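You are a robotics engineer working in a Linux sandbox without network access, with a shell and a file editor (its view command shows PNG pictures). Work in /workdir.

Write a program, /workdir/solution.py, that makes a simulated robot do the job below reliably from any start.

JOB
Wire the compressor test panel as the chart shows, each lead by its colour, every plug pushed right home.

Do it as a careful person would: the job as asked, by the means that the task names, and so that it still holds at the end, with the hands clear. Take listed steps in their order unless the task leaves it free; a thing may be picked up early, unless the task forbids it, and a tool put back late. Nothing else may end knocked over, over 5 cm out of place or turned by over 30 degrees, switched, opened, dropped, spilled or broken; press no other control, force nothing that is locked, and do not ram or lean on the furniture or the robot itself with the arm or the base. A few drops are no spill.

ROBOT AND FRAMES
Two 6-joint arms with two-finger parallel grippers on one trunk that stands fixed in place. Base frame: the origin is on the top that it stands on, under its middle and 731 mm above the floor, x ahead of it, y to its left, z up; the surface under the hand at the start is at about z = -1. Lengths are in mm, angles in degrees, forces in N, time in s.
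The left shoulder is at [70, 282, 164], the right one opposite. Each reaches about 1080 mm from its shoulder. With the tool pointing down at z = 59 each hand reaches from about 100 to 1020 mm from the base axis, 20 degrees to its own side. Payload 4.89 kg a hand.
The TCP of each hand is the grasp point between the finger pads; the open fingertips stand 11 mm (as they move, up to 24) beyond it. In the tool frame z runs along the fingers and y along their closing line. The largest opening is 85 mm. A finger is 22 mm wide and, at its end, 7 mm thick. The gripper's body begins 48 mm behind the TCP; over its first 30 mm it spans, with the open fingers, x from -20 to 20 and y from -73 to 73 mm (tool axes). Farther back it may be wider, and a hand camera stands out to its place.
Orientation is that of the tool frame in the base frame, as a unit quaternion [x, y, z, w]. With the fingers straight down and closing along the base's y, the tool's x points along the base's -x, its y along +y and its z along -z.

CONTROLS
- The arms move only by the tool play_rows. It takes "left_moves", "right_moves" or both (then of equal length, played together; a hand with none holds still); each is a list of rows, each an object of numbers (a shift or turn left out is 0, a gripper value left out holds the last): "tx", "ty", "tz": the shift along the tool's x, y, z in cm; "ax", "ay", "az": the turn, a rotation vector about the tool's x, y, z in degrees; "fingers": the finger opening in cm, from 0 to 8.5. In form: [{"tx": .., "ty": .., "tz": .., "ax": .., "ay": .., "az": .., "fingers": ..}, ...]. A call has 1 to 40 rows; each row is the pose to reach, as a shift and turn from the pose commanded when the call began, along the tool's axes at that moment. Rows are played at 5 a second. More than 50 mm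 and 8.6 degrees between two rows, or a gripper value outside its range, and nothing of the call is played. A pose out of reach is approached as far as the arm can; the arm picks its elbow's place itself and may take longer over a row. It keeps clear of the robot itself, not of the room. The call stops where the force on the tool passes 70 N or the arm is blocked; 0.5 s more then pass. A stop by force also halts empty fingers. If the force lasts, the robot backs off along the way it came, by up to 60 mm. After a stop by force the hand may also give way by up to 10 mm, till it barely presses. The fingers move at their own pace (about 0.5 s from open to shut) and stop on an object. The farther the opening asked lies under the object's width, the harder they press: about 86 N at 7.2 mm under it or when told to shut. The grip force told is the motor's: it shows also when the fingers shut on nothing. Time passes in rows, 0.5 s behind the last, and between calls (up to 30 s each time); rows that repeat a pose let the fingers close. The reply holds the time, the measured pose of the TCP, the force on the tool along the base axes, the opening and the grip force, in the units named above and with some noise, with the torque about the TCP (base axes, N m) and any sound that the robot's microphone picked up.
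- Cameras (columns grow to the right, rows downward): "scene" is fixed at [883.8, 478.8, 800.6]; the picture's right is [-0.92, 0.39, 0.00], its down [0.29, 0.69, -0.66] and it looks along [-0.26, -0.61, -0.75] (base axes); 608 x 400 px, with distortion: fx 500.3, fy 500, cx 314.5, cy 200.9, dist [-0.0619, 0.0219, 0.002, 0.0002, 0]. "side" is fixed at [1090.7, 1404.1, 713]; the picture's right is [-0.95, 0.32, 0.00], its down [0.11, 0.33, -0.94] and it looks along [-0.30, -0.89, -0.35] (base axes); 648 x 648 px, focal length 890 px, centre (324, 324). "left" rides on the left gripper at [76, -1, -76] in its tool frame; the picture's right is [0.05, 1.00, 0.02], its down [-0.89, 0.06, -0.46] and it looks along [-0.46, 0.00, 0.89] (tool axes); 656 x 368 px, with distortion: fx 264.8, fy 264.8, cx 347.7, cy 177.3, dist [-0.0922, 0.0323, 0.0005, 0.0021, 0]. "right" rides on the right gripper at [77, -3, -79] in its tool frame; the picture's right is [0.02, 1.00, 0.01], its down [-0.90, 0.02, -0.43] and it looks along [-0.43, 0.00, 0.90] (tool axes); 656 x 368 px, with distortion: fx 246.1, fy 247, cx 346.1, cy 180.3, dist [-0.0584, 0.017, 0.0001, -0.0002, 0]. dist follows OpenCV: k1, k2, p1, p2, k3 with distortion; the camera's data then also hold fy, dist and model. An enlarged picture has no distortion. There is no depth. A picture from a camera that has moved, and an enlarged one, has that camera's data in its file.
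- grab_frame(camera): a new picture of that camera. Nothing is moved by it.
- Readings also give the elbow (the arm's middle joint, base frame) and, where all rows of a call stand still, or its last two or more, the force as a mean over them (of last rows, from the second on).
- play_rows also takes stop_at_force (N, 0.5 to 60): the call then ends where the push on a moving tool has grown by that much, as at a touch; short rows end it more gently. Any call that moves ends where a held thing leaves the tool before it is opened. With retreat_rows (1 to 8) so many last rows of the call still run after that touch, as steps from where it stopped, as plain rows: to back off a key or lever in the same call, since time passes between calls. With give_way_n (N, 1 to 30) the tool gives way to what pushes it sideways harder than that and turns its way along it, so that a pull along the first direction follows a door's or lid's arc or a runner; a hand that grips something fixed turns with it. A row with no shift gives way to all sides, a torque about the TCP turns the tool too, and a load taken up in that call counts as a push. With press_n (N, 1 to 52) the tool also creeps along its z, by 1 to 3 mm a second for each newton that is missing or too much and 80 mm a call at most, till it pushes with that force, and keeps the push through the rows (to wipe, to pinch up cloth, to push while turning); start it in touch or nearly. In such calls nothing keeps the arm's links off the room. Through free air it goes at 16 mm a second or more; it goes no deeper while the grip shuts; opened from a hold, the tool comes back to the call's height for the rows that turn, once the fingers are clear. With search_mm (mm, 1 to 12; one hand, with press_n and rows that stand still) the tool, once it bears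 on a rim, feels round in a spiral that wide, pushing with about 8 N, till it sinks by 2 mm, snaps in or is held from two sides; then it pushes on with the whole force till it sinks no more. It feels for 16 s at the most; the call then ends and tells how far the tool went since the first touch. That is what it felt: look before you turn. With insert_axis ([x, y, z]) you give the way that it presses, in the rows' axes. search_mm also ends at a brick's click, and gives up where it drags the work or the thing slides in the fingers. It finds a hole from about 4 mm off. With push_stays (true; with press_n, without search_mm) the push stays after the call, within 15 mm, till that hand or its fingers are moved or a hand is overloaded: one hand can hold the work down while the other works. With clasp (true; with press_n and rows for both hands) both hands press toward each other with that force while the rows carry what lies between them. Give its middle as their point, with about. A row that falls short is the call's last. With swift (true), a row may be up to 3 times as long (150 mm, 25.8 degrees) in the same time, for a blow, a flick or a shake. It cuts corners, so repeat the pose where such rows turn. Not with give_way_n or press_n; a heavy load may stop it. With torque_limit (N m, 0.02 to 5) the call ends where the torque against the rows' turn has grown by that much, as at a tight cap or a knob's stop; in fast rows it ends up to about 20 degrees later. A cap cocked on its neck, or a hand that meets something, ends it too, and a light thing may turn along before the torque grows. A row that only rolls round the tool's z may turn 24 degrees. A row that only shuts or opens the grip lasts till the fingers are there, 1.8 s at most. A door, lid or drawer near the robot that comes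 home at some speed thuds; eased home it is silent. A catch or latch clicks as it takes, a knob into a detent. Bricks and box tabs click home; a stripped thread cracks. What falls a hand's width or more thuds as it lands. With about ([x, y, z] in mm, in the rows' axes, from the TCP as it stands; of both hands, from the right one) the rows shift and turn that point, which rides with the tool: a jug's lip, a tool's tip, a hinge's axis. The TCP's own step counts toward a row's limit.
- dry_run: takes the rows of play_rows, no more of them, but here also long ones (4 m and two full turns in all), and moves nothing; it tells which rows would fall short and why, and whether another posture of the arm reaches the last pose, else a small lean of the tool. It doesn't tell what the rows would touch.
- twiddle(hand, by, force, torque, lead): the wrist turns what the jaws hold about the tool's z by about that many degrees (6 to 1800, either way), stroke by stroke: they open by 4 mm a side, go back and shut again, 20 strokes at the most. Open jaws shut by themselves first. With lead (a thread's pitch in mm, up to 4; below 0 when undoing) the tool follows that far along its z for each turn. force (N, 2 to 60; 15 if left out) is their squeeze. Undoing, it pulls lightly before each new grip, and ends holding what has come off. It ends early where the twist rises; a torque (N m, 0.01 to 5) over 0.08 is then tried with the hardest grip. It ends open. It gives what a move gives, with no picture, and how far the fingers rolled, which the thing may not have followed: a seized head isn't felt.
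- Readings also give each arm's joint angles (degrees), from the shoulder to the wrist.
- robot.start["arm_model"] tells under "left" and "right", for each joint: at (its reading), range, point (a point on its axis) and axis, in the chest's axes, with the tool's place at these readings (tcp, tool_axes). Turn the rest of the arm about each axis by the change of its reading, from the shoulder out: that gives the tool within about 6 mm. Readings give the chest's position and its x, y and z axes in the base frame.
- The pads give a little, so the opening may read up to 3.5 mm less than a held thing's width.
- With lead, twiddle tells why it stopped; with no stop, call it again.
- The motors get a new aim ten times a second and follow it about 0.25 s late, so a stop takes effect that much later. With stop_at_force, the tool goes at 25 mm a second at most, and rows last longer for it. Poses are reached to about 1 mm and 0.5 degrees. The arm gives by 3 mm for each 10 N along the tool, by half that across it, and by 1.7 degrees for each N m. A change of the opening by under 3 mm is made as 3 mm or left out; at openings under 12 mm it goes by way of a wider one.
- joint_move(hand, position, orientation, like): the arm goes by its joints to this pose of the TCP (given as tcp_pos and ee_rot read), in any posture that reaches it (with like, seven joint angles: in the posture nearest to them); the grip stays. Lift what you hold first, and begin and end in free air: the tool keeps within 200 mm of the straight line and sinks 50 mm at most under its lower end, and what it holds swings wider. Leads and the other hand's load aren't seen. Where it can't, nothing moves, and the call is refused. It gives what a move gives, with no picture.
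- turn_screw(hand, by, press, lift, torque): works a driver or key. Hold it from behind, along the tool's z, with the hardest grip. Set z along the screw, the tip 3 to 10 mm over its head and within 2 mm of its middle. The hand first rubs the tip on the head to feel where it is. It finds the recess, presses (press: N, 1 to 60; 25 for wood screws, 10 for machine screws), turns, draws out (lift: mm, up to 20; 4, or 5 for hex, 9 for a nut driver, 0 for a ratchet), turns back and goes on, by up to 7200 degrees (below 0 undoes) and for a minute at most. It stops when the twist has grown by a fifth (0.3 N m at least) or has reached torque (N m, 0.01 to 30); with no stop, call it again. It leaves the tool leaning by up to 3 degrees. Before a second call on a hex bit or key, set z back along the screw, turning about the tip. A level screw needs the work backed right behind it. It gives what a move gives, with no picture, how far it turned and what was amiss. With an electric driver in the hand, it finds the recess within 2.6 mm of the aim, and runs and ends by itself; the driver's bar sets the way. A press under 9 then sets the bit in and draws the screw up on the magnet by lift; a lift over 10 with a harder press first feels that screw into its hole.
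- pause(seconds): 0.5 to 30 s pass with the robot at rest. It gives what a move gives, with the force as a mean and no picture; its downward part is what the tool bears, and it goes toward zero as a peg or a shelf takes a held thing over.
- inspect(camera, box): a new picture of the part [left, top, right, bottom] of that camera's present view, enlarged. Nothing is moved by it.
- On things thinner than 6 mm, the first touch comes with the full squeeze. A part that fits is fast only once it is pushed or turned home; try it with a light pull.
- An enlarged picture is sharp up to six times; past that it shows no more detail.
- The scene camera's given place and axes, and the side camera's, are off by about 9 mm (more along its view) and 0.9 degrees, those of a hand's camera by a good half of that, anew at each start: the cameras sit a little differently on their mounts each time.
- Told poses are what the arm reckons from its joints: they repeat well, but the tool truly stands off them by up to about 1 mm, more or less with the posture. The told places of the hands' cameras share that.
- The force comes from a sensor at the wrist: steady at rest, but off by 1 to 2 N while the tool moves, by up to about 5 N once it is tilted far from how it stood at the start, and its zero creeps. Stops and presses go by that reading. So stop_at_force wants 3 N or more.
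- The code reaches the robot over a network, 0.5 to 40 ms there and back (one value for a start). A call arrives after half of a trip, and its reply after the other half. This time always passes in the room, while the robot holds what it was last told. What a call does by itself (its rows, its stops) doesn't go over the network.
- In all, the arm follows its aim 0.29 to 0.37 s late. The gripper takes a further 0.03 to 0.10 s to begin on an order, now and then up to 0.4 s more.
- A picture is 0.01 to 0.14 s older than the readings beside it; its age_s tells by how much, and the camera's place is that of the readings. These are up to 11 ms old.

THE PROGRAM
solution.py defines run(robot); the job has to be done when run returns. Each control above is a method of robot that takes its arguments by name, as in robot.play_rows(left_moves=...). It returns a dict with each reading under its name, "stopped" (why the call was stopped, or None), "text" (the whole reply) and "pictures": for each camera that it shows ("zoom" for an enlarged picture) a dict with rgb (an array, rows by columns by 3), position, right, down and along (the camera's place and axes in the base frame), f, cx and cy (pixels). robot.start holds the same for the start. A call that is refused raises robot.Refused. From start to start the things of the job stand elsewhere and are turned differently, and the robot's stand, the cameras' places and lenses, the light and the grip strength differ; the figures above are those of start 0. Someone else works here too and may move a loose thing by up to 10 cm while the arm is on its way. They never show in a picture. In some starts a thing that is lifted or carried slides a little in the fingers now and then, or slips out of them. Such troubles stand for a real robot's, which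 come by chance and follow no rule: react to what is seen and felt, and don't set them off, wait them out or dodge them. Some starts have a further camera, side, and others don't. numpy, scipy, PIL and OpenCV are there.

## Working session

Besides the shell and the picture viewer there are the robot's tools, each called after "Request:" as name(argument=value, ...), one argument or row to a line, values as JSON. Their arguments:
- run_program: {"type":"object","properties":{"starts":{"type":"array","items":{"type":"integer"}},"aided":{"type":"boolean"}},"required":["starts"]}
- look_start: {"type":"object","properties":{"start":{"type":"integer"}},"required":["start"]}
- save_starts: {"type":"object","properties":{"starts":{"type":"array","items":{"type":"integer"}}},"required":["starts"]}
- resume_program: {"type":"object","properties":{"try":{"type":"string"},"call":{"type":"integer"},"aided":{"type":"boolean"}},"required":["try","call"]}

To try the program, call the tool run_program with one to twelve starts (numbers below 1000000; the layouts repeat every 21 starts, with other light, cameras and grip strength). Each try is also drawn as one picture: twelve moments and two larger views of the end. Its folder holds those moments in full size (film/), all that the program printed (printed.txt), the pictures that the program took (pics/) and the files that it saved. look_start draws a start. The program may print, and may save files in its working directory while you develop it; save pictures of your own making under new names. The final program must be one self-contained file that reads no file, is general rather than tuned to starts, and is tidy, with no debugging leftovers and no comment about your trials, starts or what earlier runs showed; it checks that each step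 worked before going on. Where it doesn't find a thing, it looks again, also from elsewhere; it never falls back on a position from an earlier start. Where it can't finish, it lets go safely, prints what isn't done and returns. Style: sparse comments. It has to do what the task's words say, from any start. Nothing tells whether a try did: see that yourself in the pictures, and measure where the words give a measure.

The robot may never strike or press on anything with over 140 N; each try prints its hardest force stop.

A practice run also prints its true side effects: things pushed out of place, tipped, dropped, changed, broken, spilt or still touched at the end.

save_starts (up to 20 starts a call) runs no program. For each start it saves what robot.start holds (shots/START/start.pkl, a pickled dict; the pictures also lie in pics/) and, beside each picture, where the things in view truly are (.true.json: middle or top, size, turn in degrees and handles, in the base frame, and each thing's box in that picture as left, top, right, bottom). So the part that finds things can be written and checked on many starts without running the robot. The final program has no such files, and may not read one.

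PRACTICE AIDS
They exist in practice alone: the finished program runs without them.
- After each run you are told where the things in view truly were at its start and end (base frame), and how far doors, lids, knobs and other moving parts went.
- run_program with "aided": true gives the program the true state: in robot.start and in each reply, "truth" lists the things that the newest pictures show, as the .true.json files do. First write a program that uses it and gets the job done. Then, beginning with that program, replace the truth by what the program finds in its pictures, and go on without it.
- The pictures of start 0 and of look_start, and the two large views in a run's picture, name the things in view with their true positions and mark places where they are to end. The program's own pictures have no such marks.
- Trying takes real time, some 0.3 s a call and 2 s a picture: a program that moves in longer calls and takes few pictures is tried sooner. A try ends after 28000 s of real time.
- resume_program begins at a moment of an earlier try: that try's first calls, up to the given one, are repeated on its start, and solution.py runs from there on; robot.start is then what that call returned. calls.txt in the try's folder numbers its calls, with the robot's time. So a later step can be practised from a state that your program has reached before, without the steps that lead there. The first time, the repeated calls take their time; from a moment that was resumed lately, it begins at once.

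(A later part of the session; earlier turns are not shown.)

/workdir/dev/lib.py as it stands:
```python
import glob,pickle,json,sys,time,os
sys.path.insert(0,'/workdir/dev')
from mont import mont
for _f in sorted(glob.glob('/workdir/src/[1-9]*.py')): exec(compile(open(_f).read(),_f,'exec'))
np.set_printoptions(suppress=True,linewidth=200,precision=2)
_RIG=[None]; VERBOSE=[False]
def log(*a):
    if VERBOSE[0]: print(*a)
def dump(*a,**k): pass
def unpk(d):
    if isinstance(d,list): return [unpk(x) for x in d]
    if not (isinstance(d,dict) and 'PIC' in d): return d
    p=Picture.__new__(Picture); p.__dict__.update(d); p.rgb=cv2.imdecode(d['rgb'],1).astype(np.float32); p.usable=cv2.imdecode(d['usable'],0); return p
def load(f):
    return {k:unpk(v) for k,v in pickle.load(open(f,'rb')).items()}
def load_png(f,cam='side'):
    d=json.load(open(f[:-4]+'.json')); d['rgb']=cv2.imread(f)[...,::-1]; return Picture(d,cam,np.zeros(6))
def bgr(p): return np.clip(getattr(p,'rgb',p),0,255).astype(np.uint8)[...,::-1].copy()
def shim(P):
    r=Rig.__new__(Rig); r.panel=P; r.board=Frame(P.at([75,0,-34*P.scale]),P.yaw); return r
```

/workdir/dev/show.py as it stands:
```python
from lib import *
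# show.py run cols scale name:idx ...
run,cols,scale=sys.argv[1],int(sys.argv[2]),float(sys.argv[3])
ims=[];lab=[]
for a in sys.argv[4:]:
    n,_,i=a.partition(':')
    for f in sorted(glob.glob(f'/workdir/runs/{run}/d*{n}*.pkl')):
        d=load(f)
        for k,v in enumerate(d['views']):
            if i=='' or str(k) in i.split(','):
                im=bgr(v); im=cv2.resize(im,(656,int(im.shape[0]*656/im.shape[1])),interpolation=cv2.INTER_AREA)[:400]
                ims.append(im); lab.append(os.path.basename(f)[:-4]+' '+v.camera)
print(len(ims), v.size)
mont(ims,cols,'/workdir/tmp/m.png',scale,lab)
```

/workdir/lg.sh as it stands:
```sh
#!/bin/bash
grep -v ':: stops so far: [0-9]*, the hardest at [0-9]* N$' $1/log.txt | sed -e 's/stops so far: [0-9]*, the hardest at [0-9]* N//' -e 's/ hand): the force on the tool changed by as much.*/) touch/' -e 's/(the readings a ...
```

Request:
run_program(
  starts=[20,100,101,102,103,105,109,111,112,114,115,117],
)

```text
start 20: the program ran to its end; ended at 724 s after 374 calls; force stops 0; side effects: none; picture: runs/039_start20/film.png
truly, at the start (base frame, mm): black test lead middle [621.0, -70.0, 11.0]; black bullet plug middle [511.0, -75.0, 14.0], turned 85.0 degrees; black bullet plug middle [547.0, -13.0, 14.0], turned 52.0 degrees; red test lead middle [589.0, -333.0, 11.0]; red bullet plug middle [503.0, -304.0, 14.0], turned 74.0 degrees; red bullet plug middle [490.0, -316.0, 14.0], turned 85.0 degrees; yellow test lead middle [618.0, 33.0, 11.0]; yellow bullet plug middle [519.0, 19.0, 14.0], turned 85.0 degrees; yellow bullet plug middle [522.0, 63.0, 14.0], turned 85.0 degrees; blue test lead middle [618.0, -306.0, 12.0]; blue bullet plug middle [523.0, -261.0, 14.0], turned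 69.0 degrees; blue bullet plug middle [564.0, -233.0, 14.0], turned 36.0 degrees; white test lead middle [632.0, -159.0, 11.0]; white bullet plug middle [540.0, -171.0, 14.0], turned 89.0 degrees; white bullet plug middle [533.0, -121.0, 14.0], turned 87.0 degrees; compressor test panel middle [410.0, -140.0, 44.0], turned 85.0 degrees
truly, at the end (base frame, mm): black test lead middle [539.0, -268.0, 41.0]; black bullet plug middle [455.0, -206.0, 49.0], turned -95.0 degrees; black bullet plug middle [446.0, -328.0, 49.0], turned 86.0 degrees; red test lead middle [528.0, -241.0, 33.0]; red bullet plug middle [458.0, -172.0, 49.0], turned 87.0 degrees; red bullet plug middle [448.0, -294.0, 49.0], turned 91.0 degrees; yellow test lead middle [544.0, -183.0, 30.0]; yellow bullet plug middle [451.0, -259.0, 49.0], turned 86.0 degrees; yellow bullet plug middle [466.0, -84.0, 49.0], turned 84.0 degrees; blue test lead middle [556.0, -105.0, 28.0]; blue bullet plug middle [461.0, -137.0, 50.0], turned 86.0 degrees; blue bullet plug middle [468.0, -49.0, 49.0], turned 85.0 degrees; white test lead middle [557.0, 31.0, 39.0]; white bullet plug middle [475.0, 39.0, 49.0], turned -94.0 degrees; white bullet plug middle [471.0, -14.0, 50.0], turned 86.0 degrees; compressor test panel middle [408.0, -140.0, 44.0], turned 85.0 degrees
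Trying again: the fingers did not get hold of the red lead
Trying again: the fingers did not get hold of the red lead
All plugs are home.

start 100: the program ran to its end; ended at 624 s after 326 calls; force stops 0; side effects: none; picture: runs/039_start100/film.png
truly, at the start (base frame, mm): black test lead middle [629.0, 22.0, 7.0]; black bullet plug middle [542.0, 30.0, 9.0], turned 58.0 degrees; black bullet plug middle [535.0, 71.0, 9.0], turned 78.0 degrees; red test lead middle [625.0, -266.0, 4.0]; red bullet plug middle [529.0, -264.0, 9.0], turned 47.0 degrees; red bullet plug middle [544.0, -204.0, 8.0], turned 76.0 degrees; yellow test lead middle [587.0, 131.0, 5.0]; yellow bullet plug middle [501.0, 131.0, 9.0], turned 73.0 degrees; yellow bullet plug middle [484.0, 148.0, 9.0], turned 93.0 degrees; blue test lead middle [618.0, -142.0, 8.0]; blue bullet plug middle [556.0, -158.0, 9.0], turned 44.0 degrees; blue bullet plug middle [520.0, -168.0, 10.0], turned 128.0 degrees; white test lead middle [615.0, -37.0, 5.0]; white bullet plug middle [505.0, -93.0, 9.0], turned 117.0 degrees; white bullet plug middle [544.0, -23.0, 9.0], turned 93.0 degrees; compressor test panel middle [422.0, -76.0, 37.0], turned 99.0 degrees
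truly, at the end (base frame, mm): black test lead middle [574.0, -162.0, 29.0]; black bullet plug middle [477.0, -126.0, 41.0], turned -82.0 degrees; black bullet plug middle [495.0, -239.0, 42.0], turned 99.0 degrees; red test lead middle [559.0, -140.0, 21.0]; red bullet plug middle [472.0, -94.0, 41.0], turned 96.0 degrees; red bullet plug middle [490.0, -207.0, 42.0], turned 101.0 degrees; yellow test lead middle [557.0, -80.0, 22.0]; yellow bullet plug middle [485.0, -175.0, 42.0], turned 100.0 degrees; yellow bullet plug middle [460.0, -12.0, 42.0], turned 99.0 degrees; blue test lead middle [545.0, -12.0, 24.0]; blue bullet plug middle [455.0, 20.0, 42.0], turned 98.0 degrees; blue bullet plug middle [467.0, -61.0, 42.0], turned 100.0 degrees; white test lead middle [537.0, 81.0, 20.0]; white bullet plug middle [450.0, 52.0, 42.0], turned 99.0 degrees; white bullet plug middle [442.0, 102.0, 42.0], turned 97.0 degrees; compressor test panel middle [420.0, -76.0, 37.0], turned 99.0 degrees
All plugs are home.

start 101: the program ran to its end; ended at 530 s after 374 calls; force stops 1, the hardest at 70 N; side effects: none; picture: runs/039_start101/film.png
truly, at the start (base frame, mm): black test lead middle [607.0, 57.0, 9.0]; black bullet plug middle [544.0, 7.0, 12.0], turned 109.0 degrees; black bullet plug middle [497.0, 35.0, 12.0], turned 100.0 degrees; red test lead middle [660.0, -266.0, 9.0]; red bullet plug middle [568.0, -268.0, 12.0], turned 85.0 degrees; red bullet plug middle [568.0, -228.0, 12.0], turned 67.0 degrees; yellow test lead middle [632.0, 129.0, 9.0]; yellow bullet plug middle [550.0, 87.0, 12.0], turned 102.0 degrees; yellow bullet plug middle [543.0, 115.0, 12.0], turned 75.0 degrees; blue test lead middle [611.0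, -153.0, 9.0]; blue bullet plug middle [573.0, -176.0, 13.0], turned 63.0 degrees; blue bullet plug middle [494.0, -184.0, 12.0], turned 98.0 degrees; white test lead middle [615.0, -41.0, 9.0]; white bullet plug middle [532.0, -113.0, 12.0], turned 105.0 degrees; white bullet plug middle [545.0, -65.0, 12.0], turned 150.0 degrees; blue shirt middle [386.0, -579.0, 43.0], its own corners (two of the hem, then the upper outer ends) [[368.0, -487.0, 2.0], [406.0, -588.0, 1.0], [249.0, -514.0, 11.0], [438.0, -504.0, 0.0]], the middle of its top edge [366.0, -693.0, 4.0], 12% lying open
truly, at the end (base frame, mm): black test lead middle [662.0, -17.0, 20.0]; black bullet plug middle [614.0, -109.0, 43.0], turned 123.0 degrees; black bullet plug middle [557.0, -17.0, 43.0], turned 122.0 degrees; red test lead middle [633.0, 4.0, 22.0]; red bullet plug middle [541.0, 9.0, 42.0], turned 119.0 degrees; red bullet plug middle [598.0, -83.0, 43.0], turned 123.0 degrees; yellow test lead middle [616.0, 55.0, 25.0]; yellow bullet plug middle [582.0, -57.0, 43.0], turned 123.0 degrees; yellow bullet plug middle [500.0, 77.0, 42.0], turned 120.0 degrees; blue test lead middle [592.0, 96.0, 32.0]; blue bullet plug middle [526.0, 36.0, 42.0], turned 122.0 degrees; blue bullet plug middle [545.0, 51.0, 21.0], turned 143.0 degrees; white test lead middle [576.0, 386.0, -2.0]; white bullet plug middle [506.0, 317.0, 0.0], turned 106.0 degrees; white bullet plug middle [472.0, 380.0, 2.0], turned 105.0 degrees; compressor test panel middle [489.0, 5.0, 38.0], turned 122.0 degrees
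Trying again: the panel was lost from sight
Trying again: the panel was lost from sight
Trying again: the panel was lost from sight
Trying again: the panel was lost from sight
Trying again: the panel was lost from sight
Trying again: the panel was lost from sight
Trying again: the panel was lost from sight
Trying again: the panel was lost from sight
Trying again: the panel was lost from sight
Trying again: the panel was lost from sight
Trying again: the panel was lost from sight
Trying again: the panel was lost from sight
Stopped: the panel was lost from sight
Not wired: COM, FAN, M

start 102: the program ran to its end; ended at 624 s after 328 calls; force stops 0; side effects: none; picture: runs/039_start102/film.png
truly, at the start (base frame, mm): black test lead middle [368.0, 172.0, 7.0]; black bullet plug middle [282.0, 104.0, 10.0], turned 131.0 degrees; black bullet plug middle [275.0, 178.0, 10.0], turned 99.0 degrees; red test lead middle [529.0, -50.0, 8.0]; red bullet plug middle [451.0, -65.0, 10.0], turned 96.0 degrees; red bullet plug middle [467.0, -136.0, 10.0], turned 134.0 degrees; yellow test lead middle [247.0, 271.0, 8.0]; yellow bullet plug middle [223.0, 170.0, 11.0], turned -170.0 degrees; yellow bullet plug middle [232.0, 197.0, 10.0], turned -167.0 degrees; blue test lead middle [496.0, -48.0, 10.0]; blue bullet plug middle [398.0, -86.0, 10.0], turned 91.0 degrees; blue bullet plug middle [408.0, -45.0, 10.0], turned 112.0 degrees; white test lead middle [428.0, 97.0, 7.0]; white bullet plug middle [333.0, 44.0, 10.0], turned 130.0 degrees; white bullet plug middle [344.0, 99.0, 10.0], turned 117.0 degrees; wiring job board middle [329.0, 46.0, -2.0], turned 132.0 degrees
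truly, at the end (base frame, mm): black test lead middle [431.0, -33.0, 32.0]; black bullet plug middle [320.0, -41.0, 45.0], turned 131.0 degrees; black bullet plug middle [398.0, -129.0, 45.0], turned -48.0 degrees; red test lead middle [408.0, -5.0, 32.0]; red bullet plug middle [298.0, -16.0, 44.0], turned 133.0 degrees; red bullet plug middle [376.0, -104.0, 44.0], turned -49.0 degrees; yellow test lead middle [354.0, 34.0, 26.0]; yellow bullet plug middle [242.0, 47.0, 44.0], turned 130.0 degrees; yellow bullet plug middle [354.0, -79.0, 44.0], turned 131.0 degrees; blue test lead middle [323.0, 89.0, 34.0]; blue bullet plug middle [220.0, 72.0, 44.0], turned 131.0 degrees; blue bullet plug middle [276.0, 9.0, 44.0], turned -58.0 degrees; white test lead middle [246.0, 183.0, 25.0]; white bullet plug middle [198.0, 97.0, 44.0], turned 130.0 degrees; white bullet plug middle [164.0, 136.0, 44.0], turned 131.0 degrees; compressor test panel middle [243.0, -30.0, 39.0], turned 131.0 degrees
All plugs are home.

start 103: the program ran to its end; ended at 653 s after 350 calls; force stops 0; side effects: none; picture: runs/039_start103/film.png
truly, at the start (base frame, mm): black test lead middle [651.0, 13.0, 5.0]; black bullet plug middle [560.0, -52.0, 8.0], turned 125.0 degrees; black bullet plug middle [563.0, 23.0, 8.0], turned 113.0 degrees; red test lead middle [616.0, -285.0, 5.0]; red bullet plug middle [563.0, -329.0, 8.0], turned 94.0 degrees; red bullet plug middle [505.0, -292.0, 8.0], turned 65.0 degrees; yellow test lead middle [651.0, 43.0, 6.0]; yellow bullet plug middle [580.0, 76.0, 8.0], turned 49.0 degrees; yellow bullet plug middle [550.0, 76.0, 8.0], turned 66.0 degrees; blue test lead middle [606.0, -200.0, 5.0]; blue bullet plug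 middle [501.0, -206.0, 8.0], turned 105.0 degrees; blue bullet plug middle [523.0, -179.0, 8.0], turned 89.0 degrees; white test lead middle [601.0, -122.0, 5.0]; white bullet plug middle [499.0, -111.0, 8.0], turned 102.0 degrees; white bullet plug middle [526.0, -84.0, 8.0], turned 88.0 degrees; compressor test panel middle [429.0, -104.0, 36.0], turned 88.0 degrees
truly, at the end (base frame, mm): black test lead middle [568.0, -221.0, 21.0]; black bullet plug middle [476.0, -274.0, 40.0], turned 90.0 degrees; black bullet plug middle [478.0, -162.0, 40.0], turned 88.0 degrees; red test lead middle [569.0, -182.0, 21.0]; red bullet plug middle [477.0, -242.0, 40.0], turned 90.0 degrees; red bullet plug middle [479.0, -130.0, 40.0], turned 88.0 degrees; yellow test lead middle [562.0, -123.0, 26.0]; yellow bullet plug middle [480.0, -49.0, 40.0], turned -91.0 degrees; yellow bullet plug middle [477.0, -211.0, 40.0], turned 89.0 degrees; blue test lead middle [570.0, -70.0, 22.0]; blue bullet plug middle [479.0, -98.0, 41.0], turned 90.0 degrees; blue bullet plug middle [481.0, -18.0, 40.0], turned 89.0 degrees; white test lead middle [571.0, 20.0, 22.0]; white bullet plug middle [482.0, 14.0, 41.0], turned 89.0 degrees; white bullet plug middle [482.0, 63.0, 41.0], turned 89.0 degrees; compressor test panel middle [431.0, -104.0, 36.0], turned 89.0 degrees
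All plugs are home.

start 105: the program ran to its end; ended at 638 s after 330 calls; force stops 0; side effects: none; picture: runs/039_start105/film.png
truly, at the start (base frame, mm): black test lead middle [604.0, 93.0, 13.0]; black bullet plug middle [507.0, 70.0, 17.0], turned 97.0 degrees; black bullet plug middle [508.0, 110.0, 17.0], turned 99.0 degrees; red test lead middle [637.0, -157.0, 13.0]; red bullet plug middle [589.0, -172.0, 20.0], turned 72.0 degrees; red bullet plug middle [527.0, -198.0, 17.0], turned 98.0 degrees; yellow test lead middle [611.0, 146.0, 13.0]; yellow bullet plug middle [510.0, 143.0, 17.0], turned 88.0 degrees; yellow bullet plug middle [523.0, 177.0, 17.0], turned 60.0 degrees; blue test lead middle [627.0, -132.0, 17.0]; blue bullet plug middle [545.0, -177.0, 17.0], turned 70.0 degrees; blue bullet plug middle [527.0, -124.0, 16.0], turned 113.0 degrees; white test lead middle [615.0, -81.0, 16.0]; white bullet plug middle [517.0, -33.0, 16.0], turned 56.0 degrees; white bullet plug middle [563.0, -6.0, 16.0], turned 54.0 degrees; compressor test panel middle [441.0, -12.0, 46.0], turned 93.0 degrees
truly, at the end (base frame, mm): black test lead middle [581.0, -122.0, 29.0]; black bullet plug middle [495.0, -185.0, 51.0], turned 94.0 degrees; black bullet plug middle [487.0, -67.0, 51.0], turned 93.0 degrees; red test lead middle [579.0, -88.0, 29.0]; red bullet plug middle [493.0, -152.0, 50.0], turned 94.0 degrees; red bullet plug middle [485.0, -34.0, 51.0], turned 93.0 degrees; yellow test lead middle [570.0, -27.0, 30.0]; yellow bullet plug middle [491.0, -118.0, 51.0], turned 95.0 degrees; yellow bullet plug middle [479.0, 51.0, 51.0], turned 93.0 degrees; blue test lead middle [564.0, 49.0, 31.0]; blue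 bullet plug middle [477.0, 84.0, 51.0], turned 93.0 degrees; blue bullet plug middle [483.0, 0.0, 51.0], turned 94.0 degrees; white test lead middle [561.0, 147.0, 31.0]; white bullet plug middle [472.0, 169.0, 51.0], turned 94.0 degrees; white bullet plug middle [475.0, 118.0, 51.0], turned 94.0 degrees; compressor test panel middle [433.0, -11.0, 46.0], turned 94.0 degrees
All plugs are home.

start 109: the program ran to its end; ended at 606 s after 324 calls; force stops 0; side effects: none; picture: runs/039_start109/film.png
truly, at the start (base frame, mm): black test lead middle [631.0, 50.0, 6.0]; black bullet plug middle [535.0, 6.0, 9.0], turned 91.0 degrees; black bullet plug middle [536.0, 81.0, 9.0], turned 84.0 degrees; red test lead middle [654.0, -240.0, 6.0]; red bullet plug middle [567.0, -255.0, 9.0], turned 72.0 degrees; red bullet plug middle [550.0, -202.0, 9.0], turned 92.0 degrees; yellow test lead middle [604.0, 128.0, 6.0]; yellow bullet plug middle [528.0, 135.0, 9.0], turned 44.0 degrees; yellow bullet plug middle [503.0, 165.0, 9.0], turned 91.0 degrees; blue test lead middle [610.0, -140.0, 6.0]; blue bullet plug middle [507.0, -130.0, 9.0], turned 68.0 degrees; blue bullet plug middle [525.0, -118.0, 9.0], turned 95.0 degrees; white test lead middle [601.0, 13.0, 7.0]; white bullet plug middle [544.0, -82.0, 9.0], turned 125.0 degrees; white bullet plug middle [488.0, 27.0, 9.0], turned 115.0 degrees; compressor test panel middle [425.0, -53.0, 38.0], turned 95.0 degrees
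truly, at the end (base frame, mm): black test lead middle [575.0, -161.0, 22.0]; black bullet plug middle [489.0, -227.0, 43.0], turned 95.0 degrees; black bullet plug middle [479.0, -109.0, 43.0], turned 95.0 degrees; red test lead middle [559.0, -132.0, 24.0]; red bullet plug middle [476.0, -76.0, 43.0], turned 95.0 degrees; red bullet plug middle [486.0, -193.0, 43.0], turned 96.0 degrees; yellow test lead middle [562.0, -73.0, 24.0]; yellow bullet plug middle [483.0, -160.0, 43.0], turned 96.0 degrees; yellow bullet plug middle [469.0, 9.0, 43.0], turned 95.0 degrees; blue test lead middle [561.0, -2.0, 24.0]; blue bullet plug middle [473.0, -42.0, 43.0], turned 95.0 degrees; blue bullet plug middle [465.0, 43.0, 43.0], turned 95.0 degrees; white test lead middle [548.0, 101.0, 24.0]; white bullet plug middle [459.0, 127.0, 44.0], turned 95.0 degrees; white bullet plug middle [462.0, 76.0, 44.0], turned 95.0 degrees; wiring chart middle [213.0, -99.0, 124.0], turned 84.0 degrees
All plugs are home.

start 111: the program ran to its end; ended at 624 s after 326 calls; force stops 0; side effects: none; picture: runs/039_start111/film.png
truly, at the start (base frame, mm): black test lead middle [436.0, 174.0, 8.0]; black bullet plug middle [405.0, 74.0, 12.0], turned 173.0 degrees; black bullet plug middle [356.0, 120.0, 12.0], turned 130.0 degrees; red test lead middle [554.0, -122.0, 8.0]; red bullet plug middle [473.0, -186.0, 12.0], turned 88.0 degrees; red bullet plug middle [460.0, -135.0, 12.0], turned 130.0 degrees; yellow test lead middle [332.0, 249.0, 5.0]; yellow bullet plug middle [337.0, 160.0, 12.0], turned 159.0 degrees; yellow bullet plug middle [247.0, 163.0, 12.0], turned 137.0 degrees; blue test lead middle [489.0, -8.0, 8.0]; blue bullet plug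 middle [471.0, -69.0, 12.0], turned 135.0 degrees; blue bullet plug middle [400.0, -90.0, 12.0], turned 174.0 degrees; white test lead middle [464.0, 47.0, 8.0]; white bullet plug middle [393.0, -27.0, 12.0], turned 123.0 degrees; white bullet plug middle [360.0, 65.0, 12.0], turned 67.0 degrees; compressor test panel middle [303.0, -60.0, 43.0], turned 123.0 degrees
truly, at the end (base frame, mm): black test lead middle [494.0, -96.0, 27.0]; black bullet plug middle [382.0, -85.0, 49.0], turned 122.0 degrees; black bullet plug middle [450.0, -192.0, 48.0], turned -57.0 degrees; red test lead middle [473.0, -58.0, 26.0]; red bullet plug middle [431.0, -163.0, 49.0], turned 122.0 degrees; red bullet plug middle [363.0, -54.0, 49.0], turned 122.0 degrees; yellow test lead middle [428.0, -13.0, 35.0]; yellow bullet plug middle [315.0, 23.0, 49.0], turned 122.0 degrees; yellow bullet plug middle [412.0, -132.0, 49.0], turned 123.0 degrees; blue test lead middle [375.0, 70.0, 26.0]; blue bullet plug middle [296.0, 54.0, 49.0], turned 121.0 degrees; blue bullet plug middle [344.0, -24.0, 49.0], turned 122.0 degrees; white test lead middle [341.0, 160.0, 36.0]; white bullet plug middle [248.0, 132.0, 49.0], turned -58.0 degrees; white bullet plug middle [277.0, 84.0, 49.0], turned 122.0 degrees; compressor test panel middle [302.0, -59.0, 43.0], turned 122.0 degrees
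All plugs are home.

start 112: the program ran to its end; ended at 601 s after 316 calls; force stops 0; side effects: none; picture: runs/039_start112/film.png
truly, at the start (base frame, mm): black test lead middle [584.0, 82.0, 7.0]; black bullet plug middle [529.0, 24.0, 10.0], turned 71.0 degrees; black bullet plug middle [471.0, 91.0, 10.0], turned 87.0 degrees; red test lead middle [658.0, -213.0, 8.0]; red bullet plug middle [576.0, -220.0, 10.0], turned 95.0 degrees; red bullet plug middle [562.0, -249.0, 10.0], turned 101.0 degrees; yellow test lead middle [576.0, 111.0, 7.0]; yellow bullet plug middle [499.0, 64.0, 10.0], turned 94.0 degrees; yellow bullet plug middle [475.0, 164.0, 10.0], turned 55.0 degrees; blue test lead middle [608.0, -134.0, 7.0]; blue bullet plug middle [511.0, -196.0, 10.0], turned 119.0 degrees; blue bullet plug middle [544.0, -139.0, 10.0], turned 162.0 degrees; white test lead middle [602.0, -69.0, 8.0]; white bullet plug middle [504.0, -105.0, 10.0], turned 115.0 degrees; white bullet plug middle [512.0, -46.0, 10.0], turned 96.0 degrees; compressor test panel middle [408.0, -69.0, 38.0], turned 103.0 degrees
truly, at the end (base frame, mm): black test lead middle [568.0, -142.0, 21.0]; black bullet plug middle [494.0, -223.0, 42.0], turned 103.0 degrees; black bullet plug middle [468.0, -113.0, 42.0], turned 103.0 degrees; red test lead middle [560.0, -109.0, 22.0]; red bullet plug middle [487.0, -192.0, 42.0], turned 104.0 degrees; red bullet plug middle [461.0, -82.0, 42.0], turned 102.0 degrees; yellow test lead middle [546.0, -63.0, 26.0]; yellow bullet plug middle [480.0, -161.0, 42.0], turned 104.0 degrees; yellow bullet plug middle [443.0, -3.0, 42.0], turned 102.0 degrees; blue test lead middle [529.0, 0.0, 26.0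]; blue bullet plug middle [435.0, 28.0, 42.0], turned 102.0 degrees; blue bullet plug middle [454.0, -51.0, 42.0], turned 104.0 degrees; white test lead middle [509.0, 100.0, 29.0]; white bullet plug middle [417.0, 108.0, 43.0], turned -79.0 degrees; white bullet plug middle [428.0, 59.0, 42.0], turned 103.0 degrees; compressor test panel middle [408.0, -69.0, 38.0], turned 103.0 degrees
All plugs are home.

start 114: the program ran to its end; ended at 585 s after 315 calls; force stops 0; side effects: none; picture: runs/039_start114/film.png
truly, at the start (base frame, mm): black test lead middle [597.0, 14.0, 14.0]; black bullet plug middle [483.0, 28.0, 18.0], turned 70.0 degrees; black bullet plug middle [527.0, 54.0, 18.0], turned 69.0 degrees; red test lead middle [633.0, -218.0, 14.0]; red bullet plug middle [552.0, -246.0, 18.0], turned 91.0 degrees; red bullet plug middle [526.0, -228.0, 18.0], turned 94.0 degrees; yellow test lead middle [593.0, 153.0, 14.0]; yellow bullet plug middle [558.0, 142.0, 18.0], turned 84.0 degrees; yellow bullet plug middle [490.0, 81.0, 18.0], turned 150.0 degrees; blue test lead middle [605.0, -113.0, 14.0]; blue bullet plug middle [547.0, -180.0, 18.0], turned 148.0 degrees; blue bullet plug middle [505.0, -153.0, 18.0], turned 124.0 degrees; white test lead middle [617.0, -42.0, 14.0]; white bullet plug middle [527.0, -63.0, 18.0], turned 104.0 degrees; white bullet plug middle [512.0, -40.0, 18.0], turned 94.0 degrees; wiring job board middle [532.0, -60.0, 5.0], turned 94.0 degrees
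truly, at the end (base frame, mm): black test lead middle [574.0, -182.0, 31.0]; black bullet plug middle [488.0, -250.0, 54.0], turned 95.0 degrees; black bullet plug middle [479.0, -126.0, 53.0], turned 95.0 degrees; red test lead middle [570.0, -152.0, 31.0]; red bullet plug middle [484.0, -215.0, 54.0], turned 95.0 degrees; red bullet plug middle [474.0, -91.0, 54.0], turned 95.0 degrees; yellow test lead middle [554.0, -74.0, 40.0]; yellow bullet plug middle [467.0, -2.0, 54.0], turned -85.0 degrees; yellow bullet plug middle [482.0, -181.0, 54.0], turned 95.0 degrees; blue test lead middle [552.0, -3.0, 33.0]; blue bullet plug middle [465.0, 33.0, 54.0], turned 94.0 degrees; blue bullet plug middle [472.0, -56.0, 54.0], turned 95.0 degrees; white test lead middle [552.0, 112.0, 43.0]; white bullet plug middle [457.0, 123.0, 54.0], turned -86.0 degrees; white bullet plug middle [462.0, 68.0, 54.0], turned 95.0 degrees; compressor test panel middle [419.0, -68.0, 49.0], turned 95.0 degrees
All plugs are home.

start 115: the program ran to its end; ended at 598 s after 324 calls; force stops 0; side effects: none; picture: runs/039_start115/film.png
truly, at the start (base frame, mm): black test lead middle [541.0, 97.0, 7.0]; black bullet plug middle [467.0, 26.0, 10.0], turned 137.0 degrees; black bullet plug middle [458.0, 64.0, 10.0], turned 138.0 degrees; red test lead middle [678.0, -188.0, 7.0]; red bullet plug middle [622.0, -235.0, 10.0], turned 89.0 degrees; red bullet plug middle [558.0, -195.0, 10.0], turned 106.0 degrees; yellow test lead middle [569.0, 202.0, 7.0]; yellow bullet plug middle [479.0, 147.0, 10.0], turned 121.0 degrees; yellow bullet plug middle [484.0, 181.0, 10.0], turned 111.0 degrees; blue test lead middle [654.0, -137.0, 9.0]; blue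 bullet plug middle [566.0, -173.0, 10.0], turned 94.0 degrees; blue bullet plug middle [552.0, -101.0, 10.0], turned 69.0 degrees; white test lead middle [603.0, 45.0, 7.0]; white bullet plug middle [536.0, -38.0, 10.0], turned 139.0 degrees; white bullet plug middle [521.0, 18.0, 10.0], turned 144.0 degrees; compressor test panel middle [420.0, -58.0, 38.0], turned 106.0 degrees
truly, at the end (base frame, mm): black test lead middle [583.0, -131.0, 23.0]; black bullet plug middle [510.0, -208.0, 43.0], turned 106.0 degrees; black bullet plug middle [480.0, -100.0, 43.0], turned 106.0 degrees; red test lead middle [563.0, -105.0, 24.0]; red bullet plug middle [472.0, -70.0, 43.0], turned 104.0 degrees; red bullet plug middle [502.0, -177.0, 43.0], turned 107.0 degrees; yellow test lead middle [549.0, -45.0, 30.0]; yellow bullet plug middle [450.0, 9.0, 43.0], turned 90.0 degrees; yellow bullet plug middle [493.0, -147.0, 43.0], turned 107.0 degrees; blue test lead middle [537.0, 31.0, 35.0]; blue bullet plug middle [441.0, 39.0, 43.0], turned -71.0 degrees; blue bullet plug middle [463.0, -39.0, 43.0], turned 106.0 degrees; white test lead middle [511.0, 114.0, 24.0]; white bullet plug middle [420.0, 117.0, 44.0], turned 105.0 degrees; white bullet plug middle [433.0, 70.0, 43.0], turned 106.0 degrees; compressor test panel middle [418.0, -58.0, 38.0], turned 106.0 degrees
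All plugs are home.

start 117: the program ran to its end; ended at 662 s after 358 calls; force stops 1, the hardest at 70 N; side effects: none; picture: runs/039_start117/film.png
truly, at the start (base frame, mm): black test lead middle [642.0, -139.0, 8.0]; black bullet plug middle [535.0, -139.0, 11.0], turned 94.0 degrees; black bullet plug middle [568.0, -84.0, 11.0], turned 76.0 degrees; red test lead middle [543.0, -418.0, 8.0]; red bullet plug middle [480.0, -372.0, 11.0], turned 46.0 degrees; red bullet plug middle [448.0, -380.0, 11.0], turned 38.0 degrees; yellow test lead middle [600.0, -52.0, 8.0]; yellow bullet plug middle [498.0, -7.0, 11.0], turned 62.0 degrees; yellow bullet plug middle [535.0, -7.0, 11.0], turned 72.0 degrees; blue test lead middle [582.0, -291.0, 8.0]; blue bullet plug middle [488.0, -275.0, 11.0], turned 90.0 degrees; blue bullet plug middle [494.0, -256.0, 11.0], turned 84.0 degrees; white test lead middle [617.0, -230.0, 8.0]; white bullet plug middle [501.0, -228.0, 11.0], turned 88.0 degrees; white bullet plug middle [569.0, -154.0, 11.0], turned 80.0 degrees; wiring chart middle [215.0, -94.0, 126.0], turned 78.0 degrees
truly, at the end (base frame, mm): black test lead middle [534.0, -305.0, 23.0]; black bullet plug middle [438.0, -349.0, 44.0], turned 85.0 degrees; black bullet plug middle [449.0, -235.0, 44.0], turned 84.0 degrees; red test lead middle [524.0, -268.0, 23.0]; red bullet plug middle [453.0, -204.0, 44.0], turned 84.0 degrees; red bullet plug middle [441.0, -317.0, 44.0], turned 85.0 degrees; yellow test lead middle [522.0, -214.0, 31.0]; yellow bullet plug middle [462.0, -122.0, 44.0], turned 83.0 degrees; yellow bullet plug middle [444.0, -285.0, 44.0], turned 85.0 degrees; blue test lead middle [550.0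, -151.0, 23.0]; blue bullet plug middle [456.0, -172.0, 44.0], turned 85.0 degrees; blue bullet plug middle [464.0, -90.0, 44.0], turned 86.0 degrees; white test lead middle [557.0, -46.0, 24.0]; white bullet plug middle [473.0, -8.0, 44.0], turned 84.0 degrees; white bullet plug middle [468.0, -58.0, 44.0], turned 84.0 degrees; compressor test panel middle [407.0, -173.0, 39.0], turned 84.0 degrees
Trying again: the fingers did not get hold of the yellow lead
All plugs are home.
```

```bash
cd /workdir; ./lg.sh runs/039_start101 240 | grep -v -E "seat|close" | awk '$1>420' | head -36
```

```text
425.2 shut 10.05 [-0.1 0.6 0.5]
425.2 hoist 281 281 5 False [[0, 0], [0, 0], [0, 0], [0, 0], [0, 0], [0, 0]]
446.2 back [ 0.65 0.4 -0.26] [-1.24 -0.25 0.8 ] [67 19 2]
446.2 held 0.81 [0.12 0. 0.05] -1.75 [ 4 -30 4]
446.2 local 3 [-0.66 -2.64 0. -0.07 0. ]
449.2 push 0 [2.5 0. 0. ] 3.41 [4.13 1.16 0.9 ] [5.51 2.93 1.4 ] [-1.4 0.08 0.4 ] 97.5
450.3 :: heard: snap
450.3 push 1 [-1.5 0.88 -0.38] -1.0 [-0.05 1.13 0.81] [5.36 0.93 0.6 ] [-10.46 0.22 2.8 ] 97.7
457.0 loose whi0.92(79,462,-41,11) whi0.90(106,395,-42,8) blu0.55(46,-15,-19,59)
457.0 grasp 685 blue right 7 None 140.0 [ 46 -15 -19] 24 plug 411.88 [65 18 0] 18.84
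473.8 grasp 752 blue right None None 140.0 [ 60 4 -30] 0 cable 89.67 [47 0 0] 22.4
482.5 shut 2.58 [-4. -0.1 1. ]
486.7 laid [113.4 140. -11.21] 4.11 2.5
493.2 panel 0 [0. 0. 0. 0. 0.]
493.2 FAILED the panel was lost from sight
496.0 panel 0 [0. 0. 0. 0. 0.]
496.0 FAILED the panel was lost from sight
498.9 panel 0 [0. 0. 0. 0. 0.]
498.9 FAILED the panel was lost from sight
501.8 panel 0 [0. 0. 0. 0. 0.]
501.8 FAILED the panel was lost from sight
504.7 panel 0 [0. 0. 0. 0. 0.]
504.7 FAILED the panel was lost from sight
507.6 panel 0 [0. 0. 0. 0. 0.]
507.6 FAILED the panel was lost from sight
510.4 panel 0 [0. 0. 0. 0. 0.]
510.4 FAILED the panel was lost from sight
513.4 panel 0 [0. 0. 0. 0. 0.]
513.4 FAILED the panel was lost from sight
516.2 panel 0 [0. 0. 0. 0. 0.]
516.2 FAILED the panel was lost from sight
519.0 panel 0 [0. 0. 0. 0. 0.]
519.0 FAILED the panel was lost from sight
521.8 panel 0 [0. 0. 0. 0. 0.]
521.8 FAILED the panel was lost from sight
524.5 panel 0 [0. 0. 0. 0. 0.]
```

View /workdir/runs/039_start101/film.png

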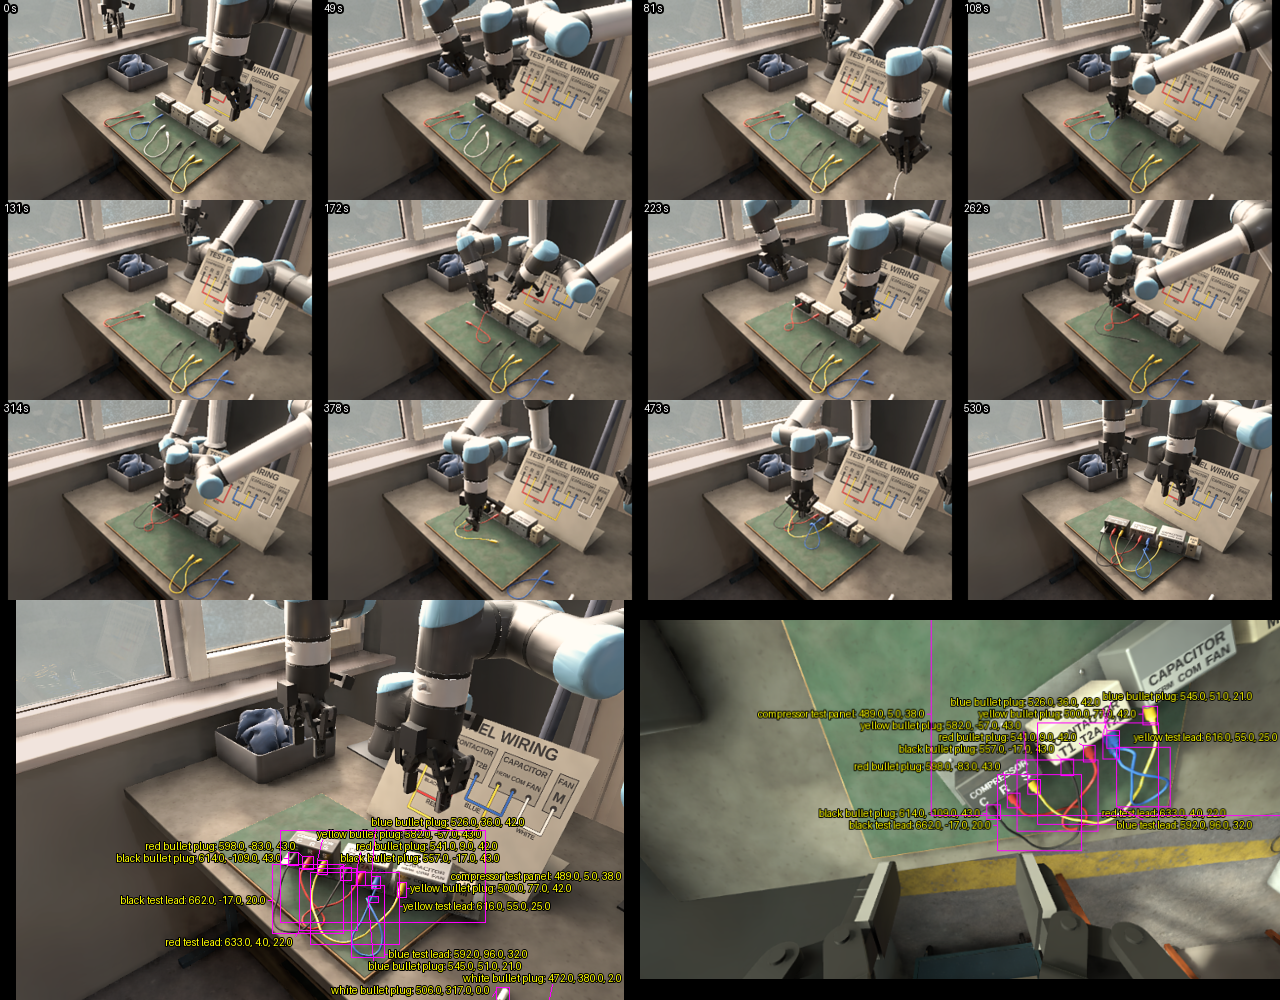

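```bash
cd /workdir && ./lg.sh runs/039_start101 240 | grep -v -E "seat|close|push|snap" | awk '$1>380 && $1<447'; ./lg.sh runs/039_start101 240 | grep -B3 -A2 "70 N"; echo; ./lg.sh runs/039_start117 240 | grep -v seat | grep -B5 -A4 "70 N"; ls runs/039_start101/*hover* | tail -2; ls runs/039_start101/*held* | tail -1; cd dev; n=$(ls ../runs/039_start101/*hover* | tail -1 | xargs basename | cut -c2-4); python show.py 039_start101 2 1 ${n}_hover $(printf %03d $((10#$n-1)))_survey:0 $(printf %03d $((10#$n-3)))_hover:1
```

```text
386.6 shut 10.05 [-0.7 -0.4 3.5]
395.0 back [-0.28 0.24 0.23] [-1.06 1.14 -0.9 ] [-52 -19 -2]
395.0 held 0.76 [ 0.19 0. -1.12] -0.95 [ 9 28 12]
405.4 loose whi0.88(106,395,-41,8) whi0.87(79,462,-41,11) blu0.85(104,314,-42,-64) blu0.83(81,281,-39,2)
405.4 grasp 330 blue left 5 140.0 140.0 [104 314 -42] 8 plug 25.99 [-57 1 0] 18.84
418.9 grasp 367 blue left 5 140.0 140.0 [105 313 -42] 8 plug 62.57 [-55 6 4] 17.44
425.2 shut 10.05 [-0.1 0.6 0.5]
425.2 hoist 281 281 5 False [[0, 0], [0, 0], [0, 0], [0, 0], [0, 0], [0, 0]]
446.2 back [ 0.65 0.4 -0.26] [-1.24 -0.25 0.8 ] [67 19 2]
446.2 held 0.81 [0.12 0. 0.05] -1.75 [ 4 -30 4]
446.2 local 3 [-0.66 -2.64 0. -0.07 0. ]
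297.0 back [-0.7 -0.72 0.04] [-3.42 -0.79 3.4 ] [ 36 41 -11]
297.0 held 0.83 [ 0.15 -0. 0.08] -1.96 [ 6 -10 6]
297.0 local 5 [-1.35 -1.76 0. -0.21 0. ]
300.1 :: stopped in row 4 (right hand): the force on the tool passed its limit at 70 N 
300.1 push 0 [2.5 0. 0. ] 3.87 [ 3.88 -0.09 -0.09] [-1.32 1.57 1.7 ] [-0.63 0.58 2. ] 97.1
301.2 pull [-0.71 -1.73 -0.8 ]

357.6 push 2 [-5.5 -0.89 -1.78] -0.36 [-0.31 0.05 -0.21] [13.34 -1.48 -0.2 ] [-22.68 -1.45 8. ] 26.0
363.3 loose yel0.91(36,174,-33,-22) yel0.88(73,178,-33,-12) blu0.85(85,335,-44,8) whi0.83(82,455,-42,-9) blu0.83(89,285,-45,2) whi0.80(105,405,-45,73)
363.3 grasp 569 yellow left 2 60.0 60.0 [ 36 174 -33] 8 plug 41.99 [-8 1 8] 27.47
376.7 close [('yellow', 0.94, 1), ('yellow', 0.95, 1), ('yellow', 0.95, 1), ('yellow', 0.95, 1)]
376.7 grasp 568 yellow left 2 60.0 60.0 [ 37 174 -31] 8 plug 41.0 [-8 1 8] 27.47
382.7 :: stopped in row 2 (left hand): the force on the tool passed its limit at 70 N 
382.7 shut 8.01 [-0.5 0.2 1.1]
387.0 FAILED the fingers did not get hold of the yellow lead
390.1 loose yel0.92(35,174,-33,-14) yel0.87(74,181,-33,-11) blu0.84(89,285,-45,2) blu0.84(84,335,-44,9) whi0.84(104,404,-44,72) whi0.83(82,457,-46,-9)
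390.1 grasp 353 blue left 5 90.0 90.0 [ 89 285 -45] 0 plug 23.93 [-3 0 0] 19.46
runs/039_start101/d026_hover.pkl
runs/039_start101/d029_hover.pkl
runs/039_start101/d027_held.pkl
4 [656 373]
```

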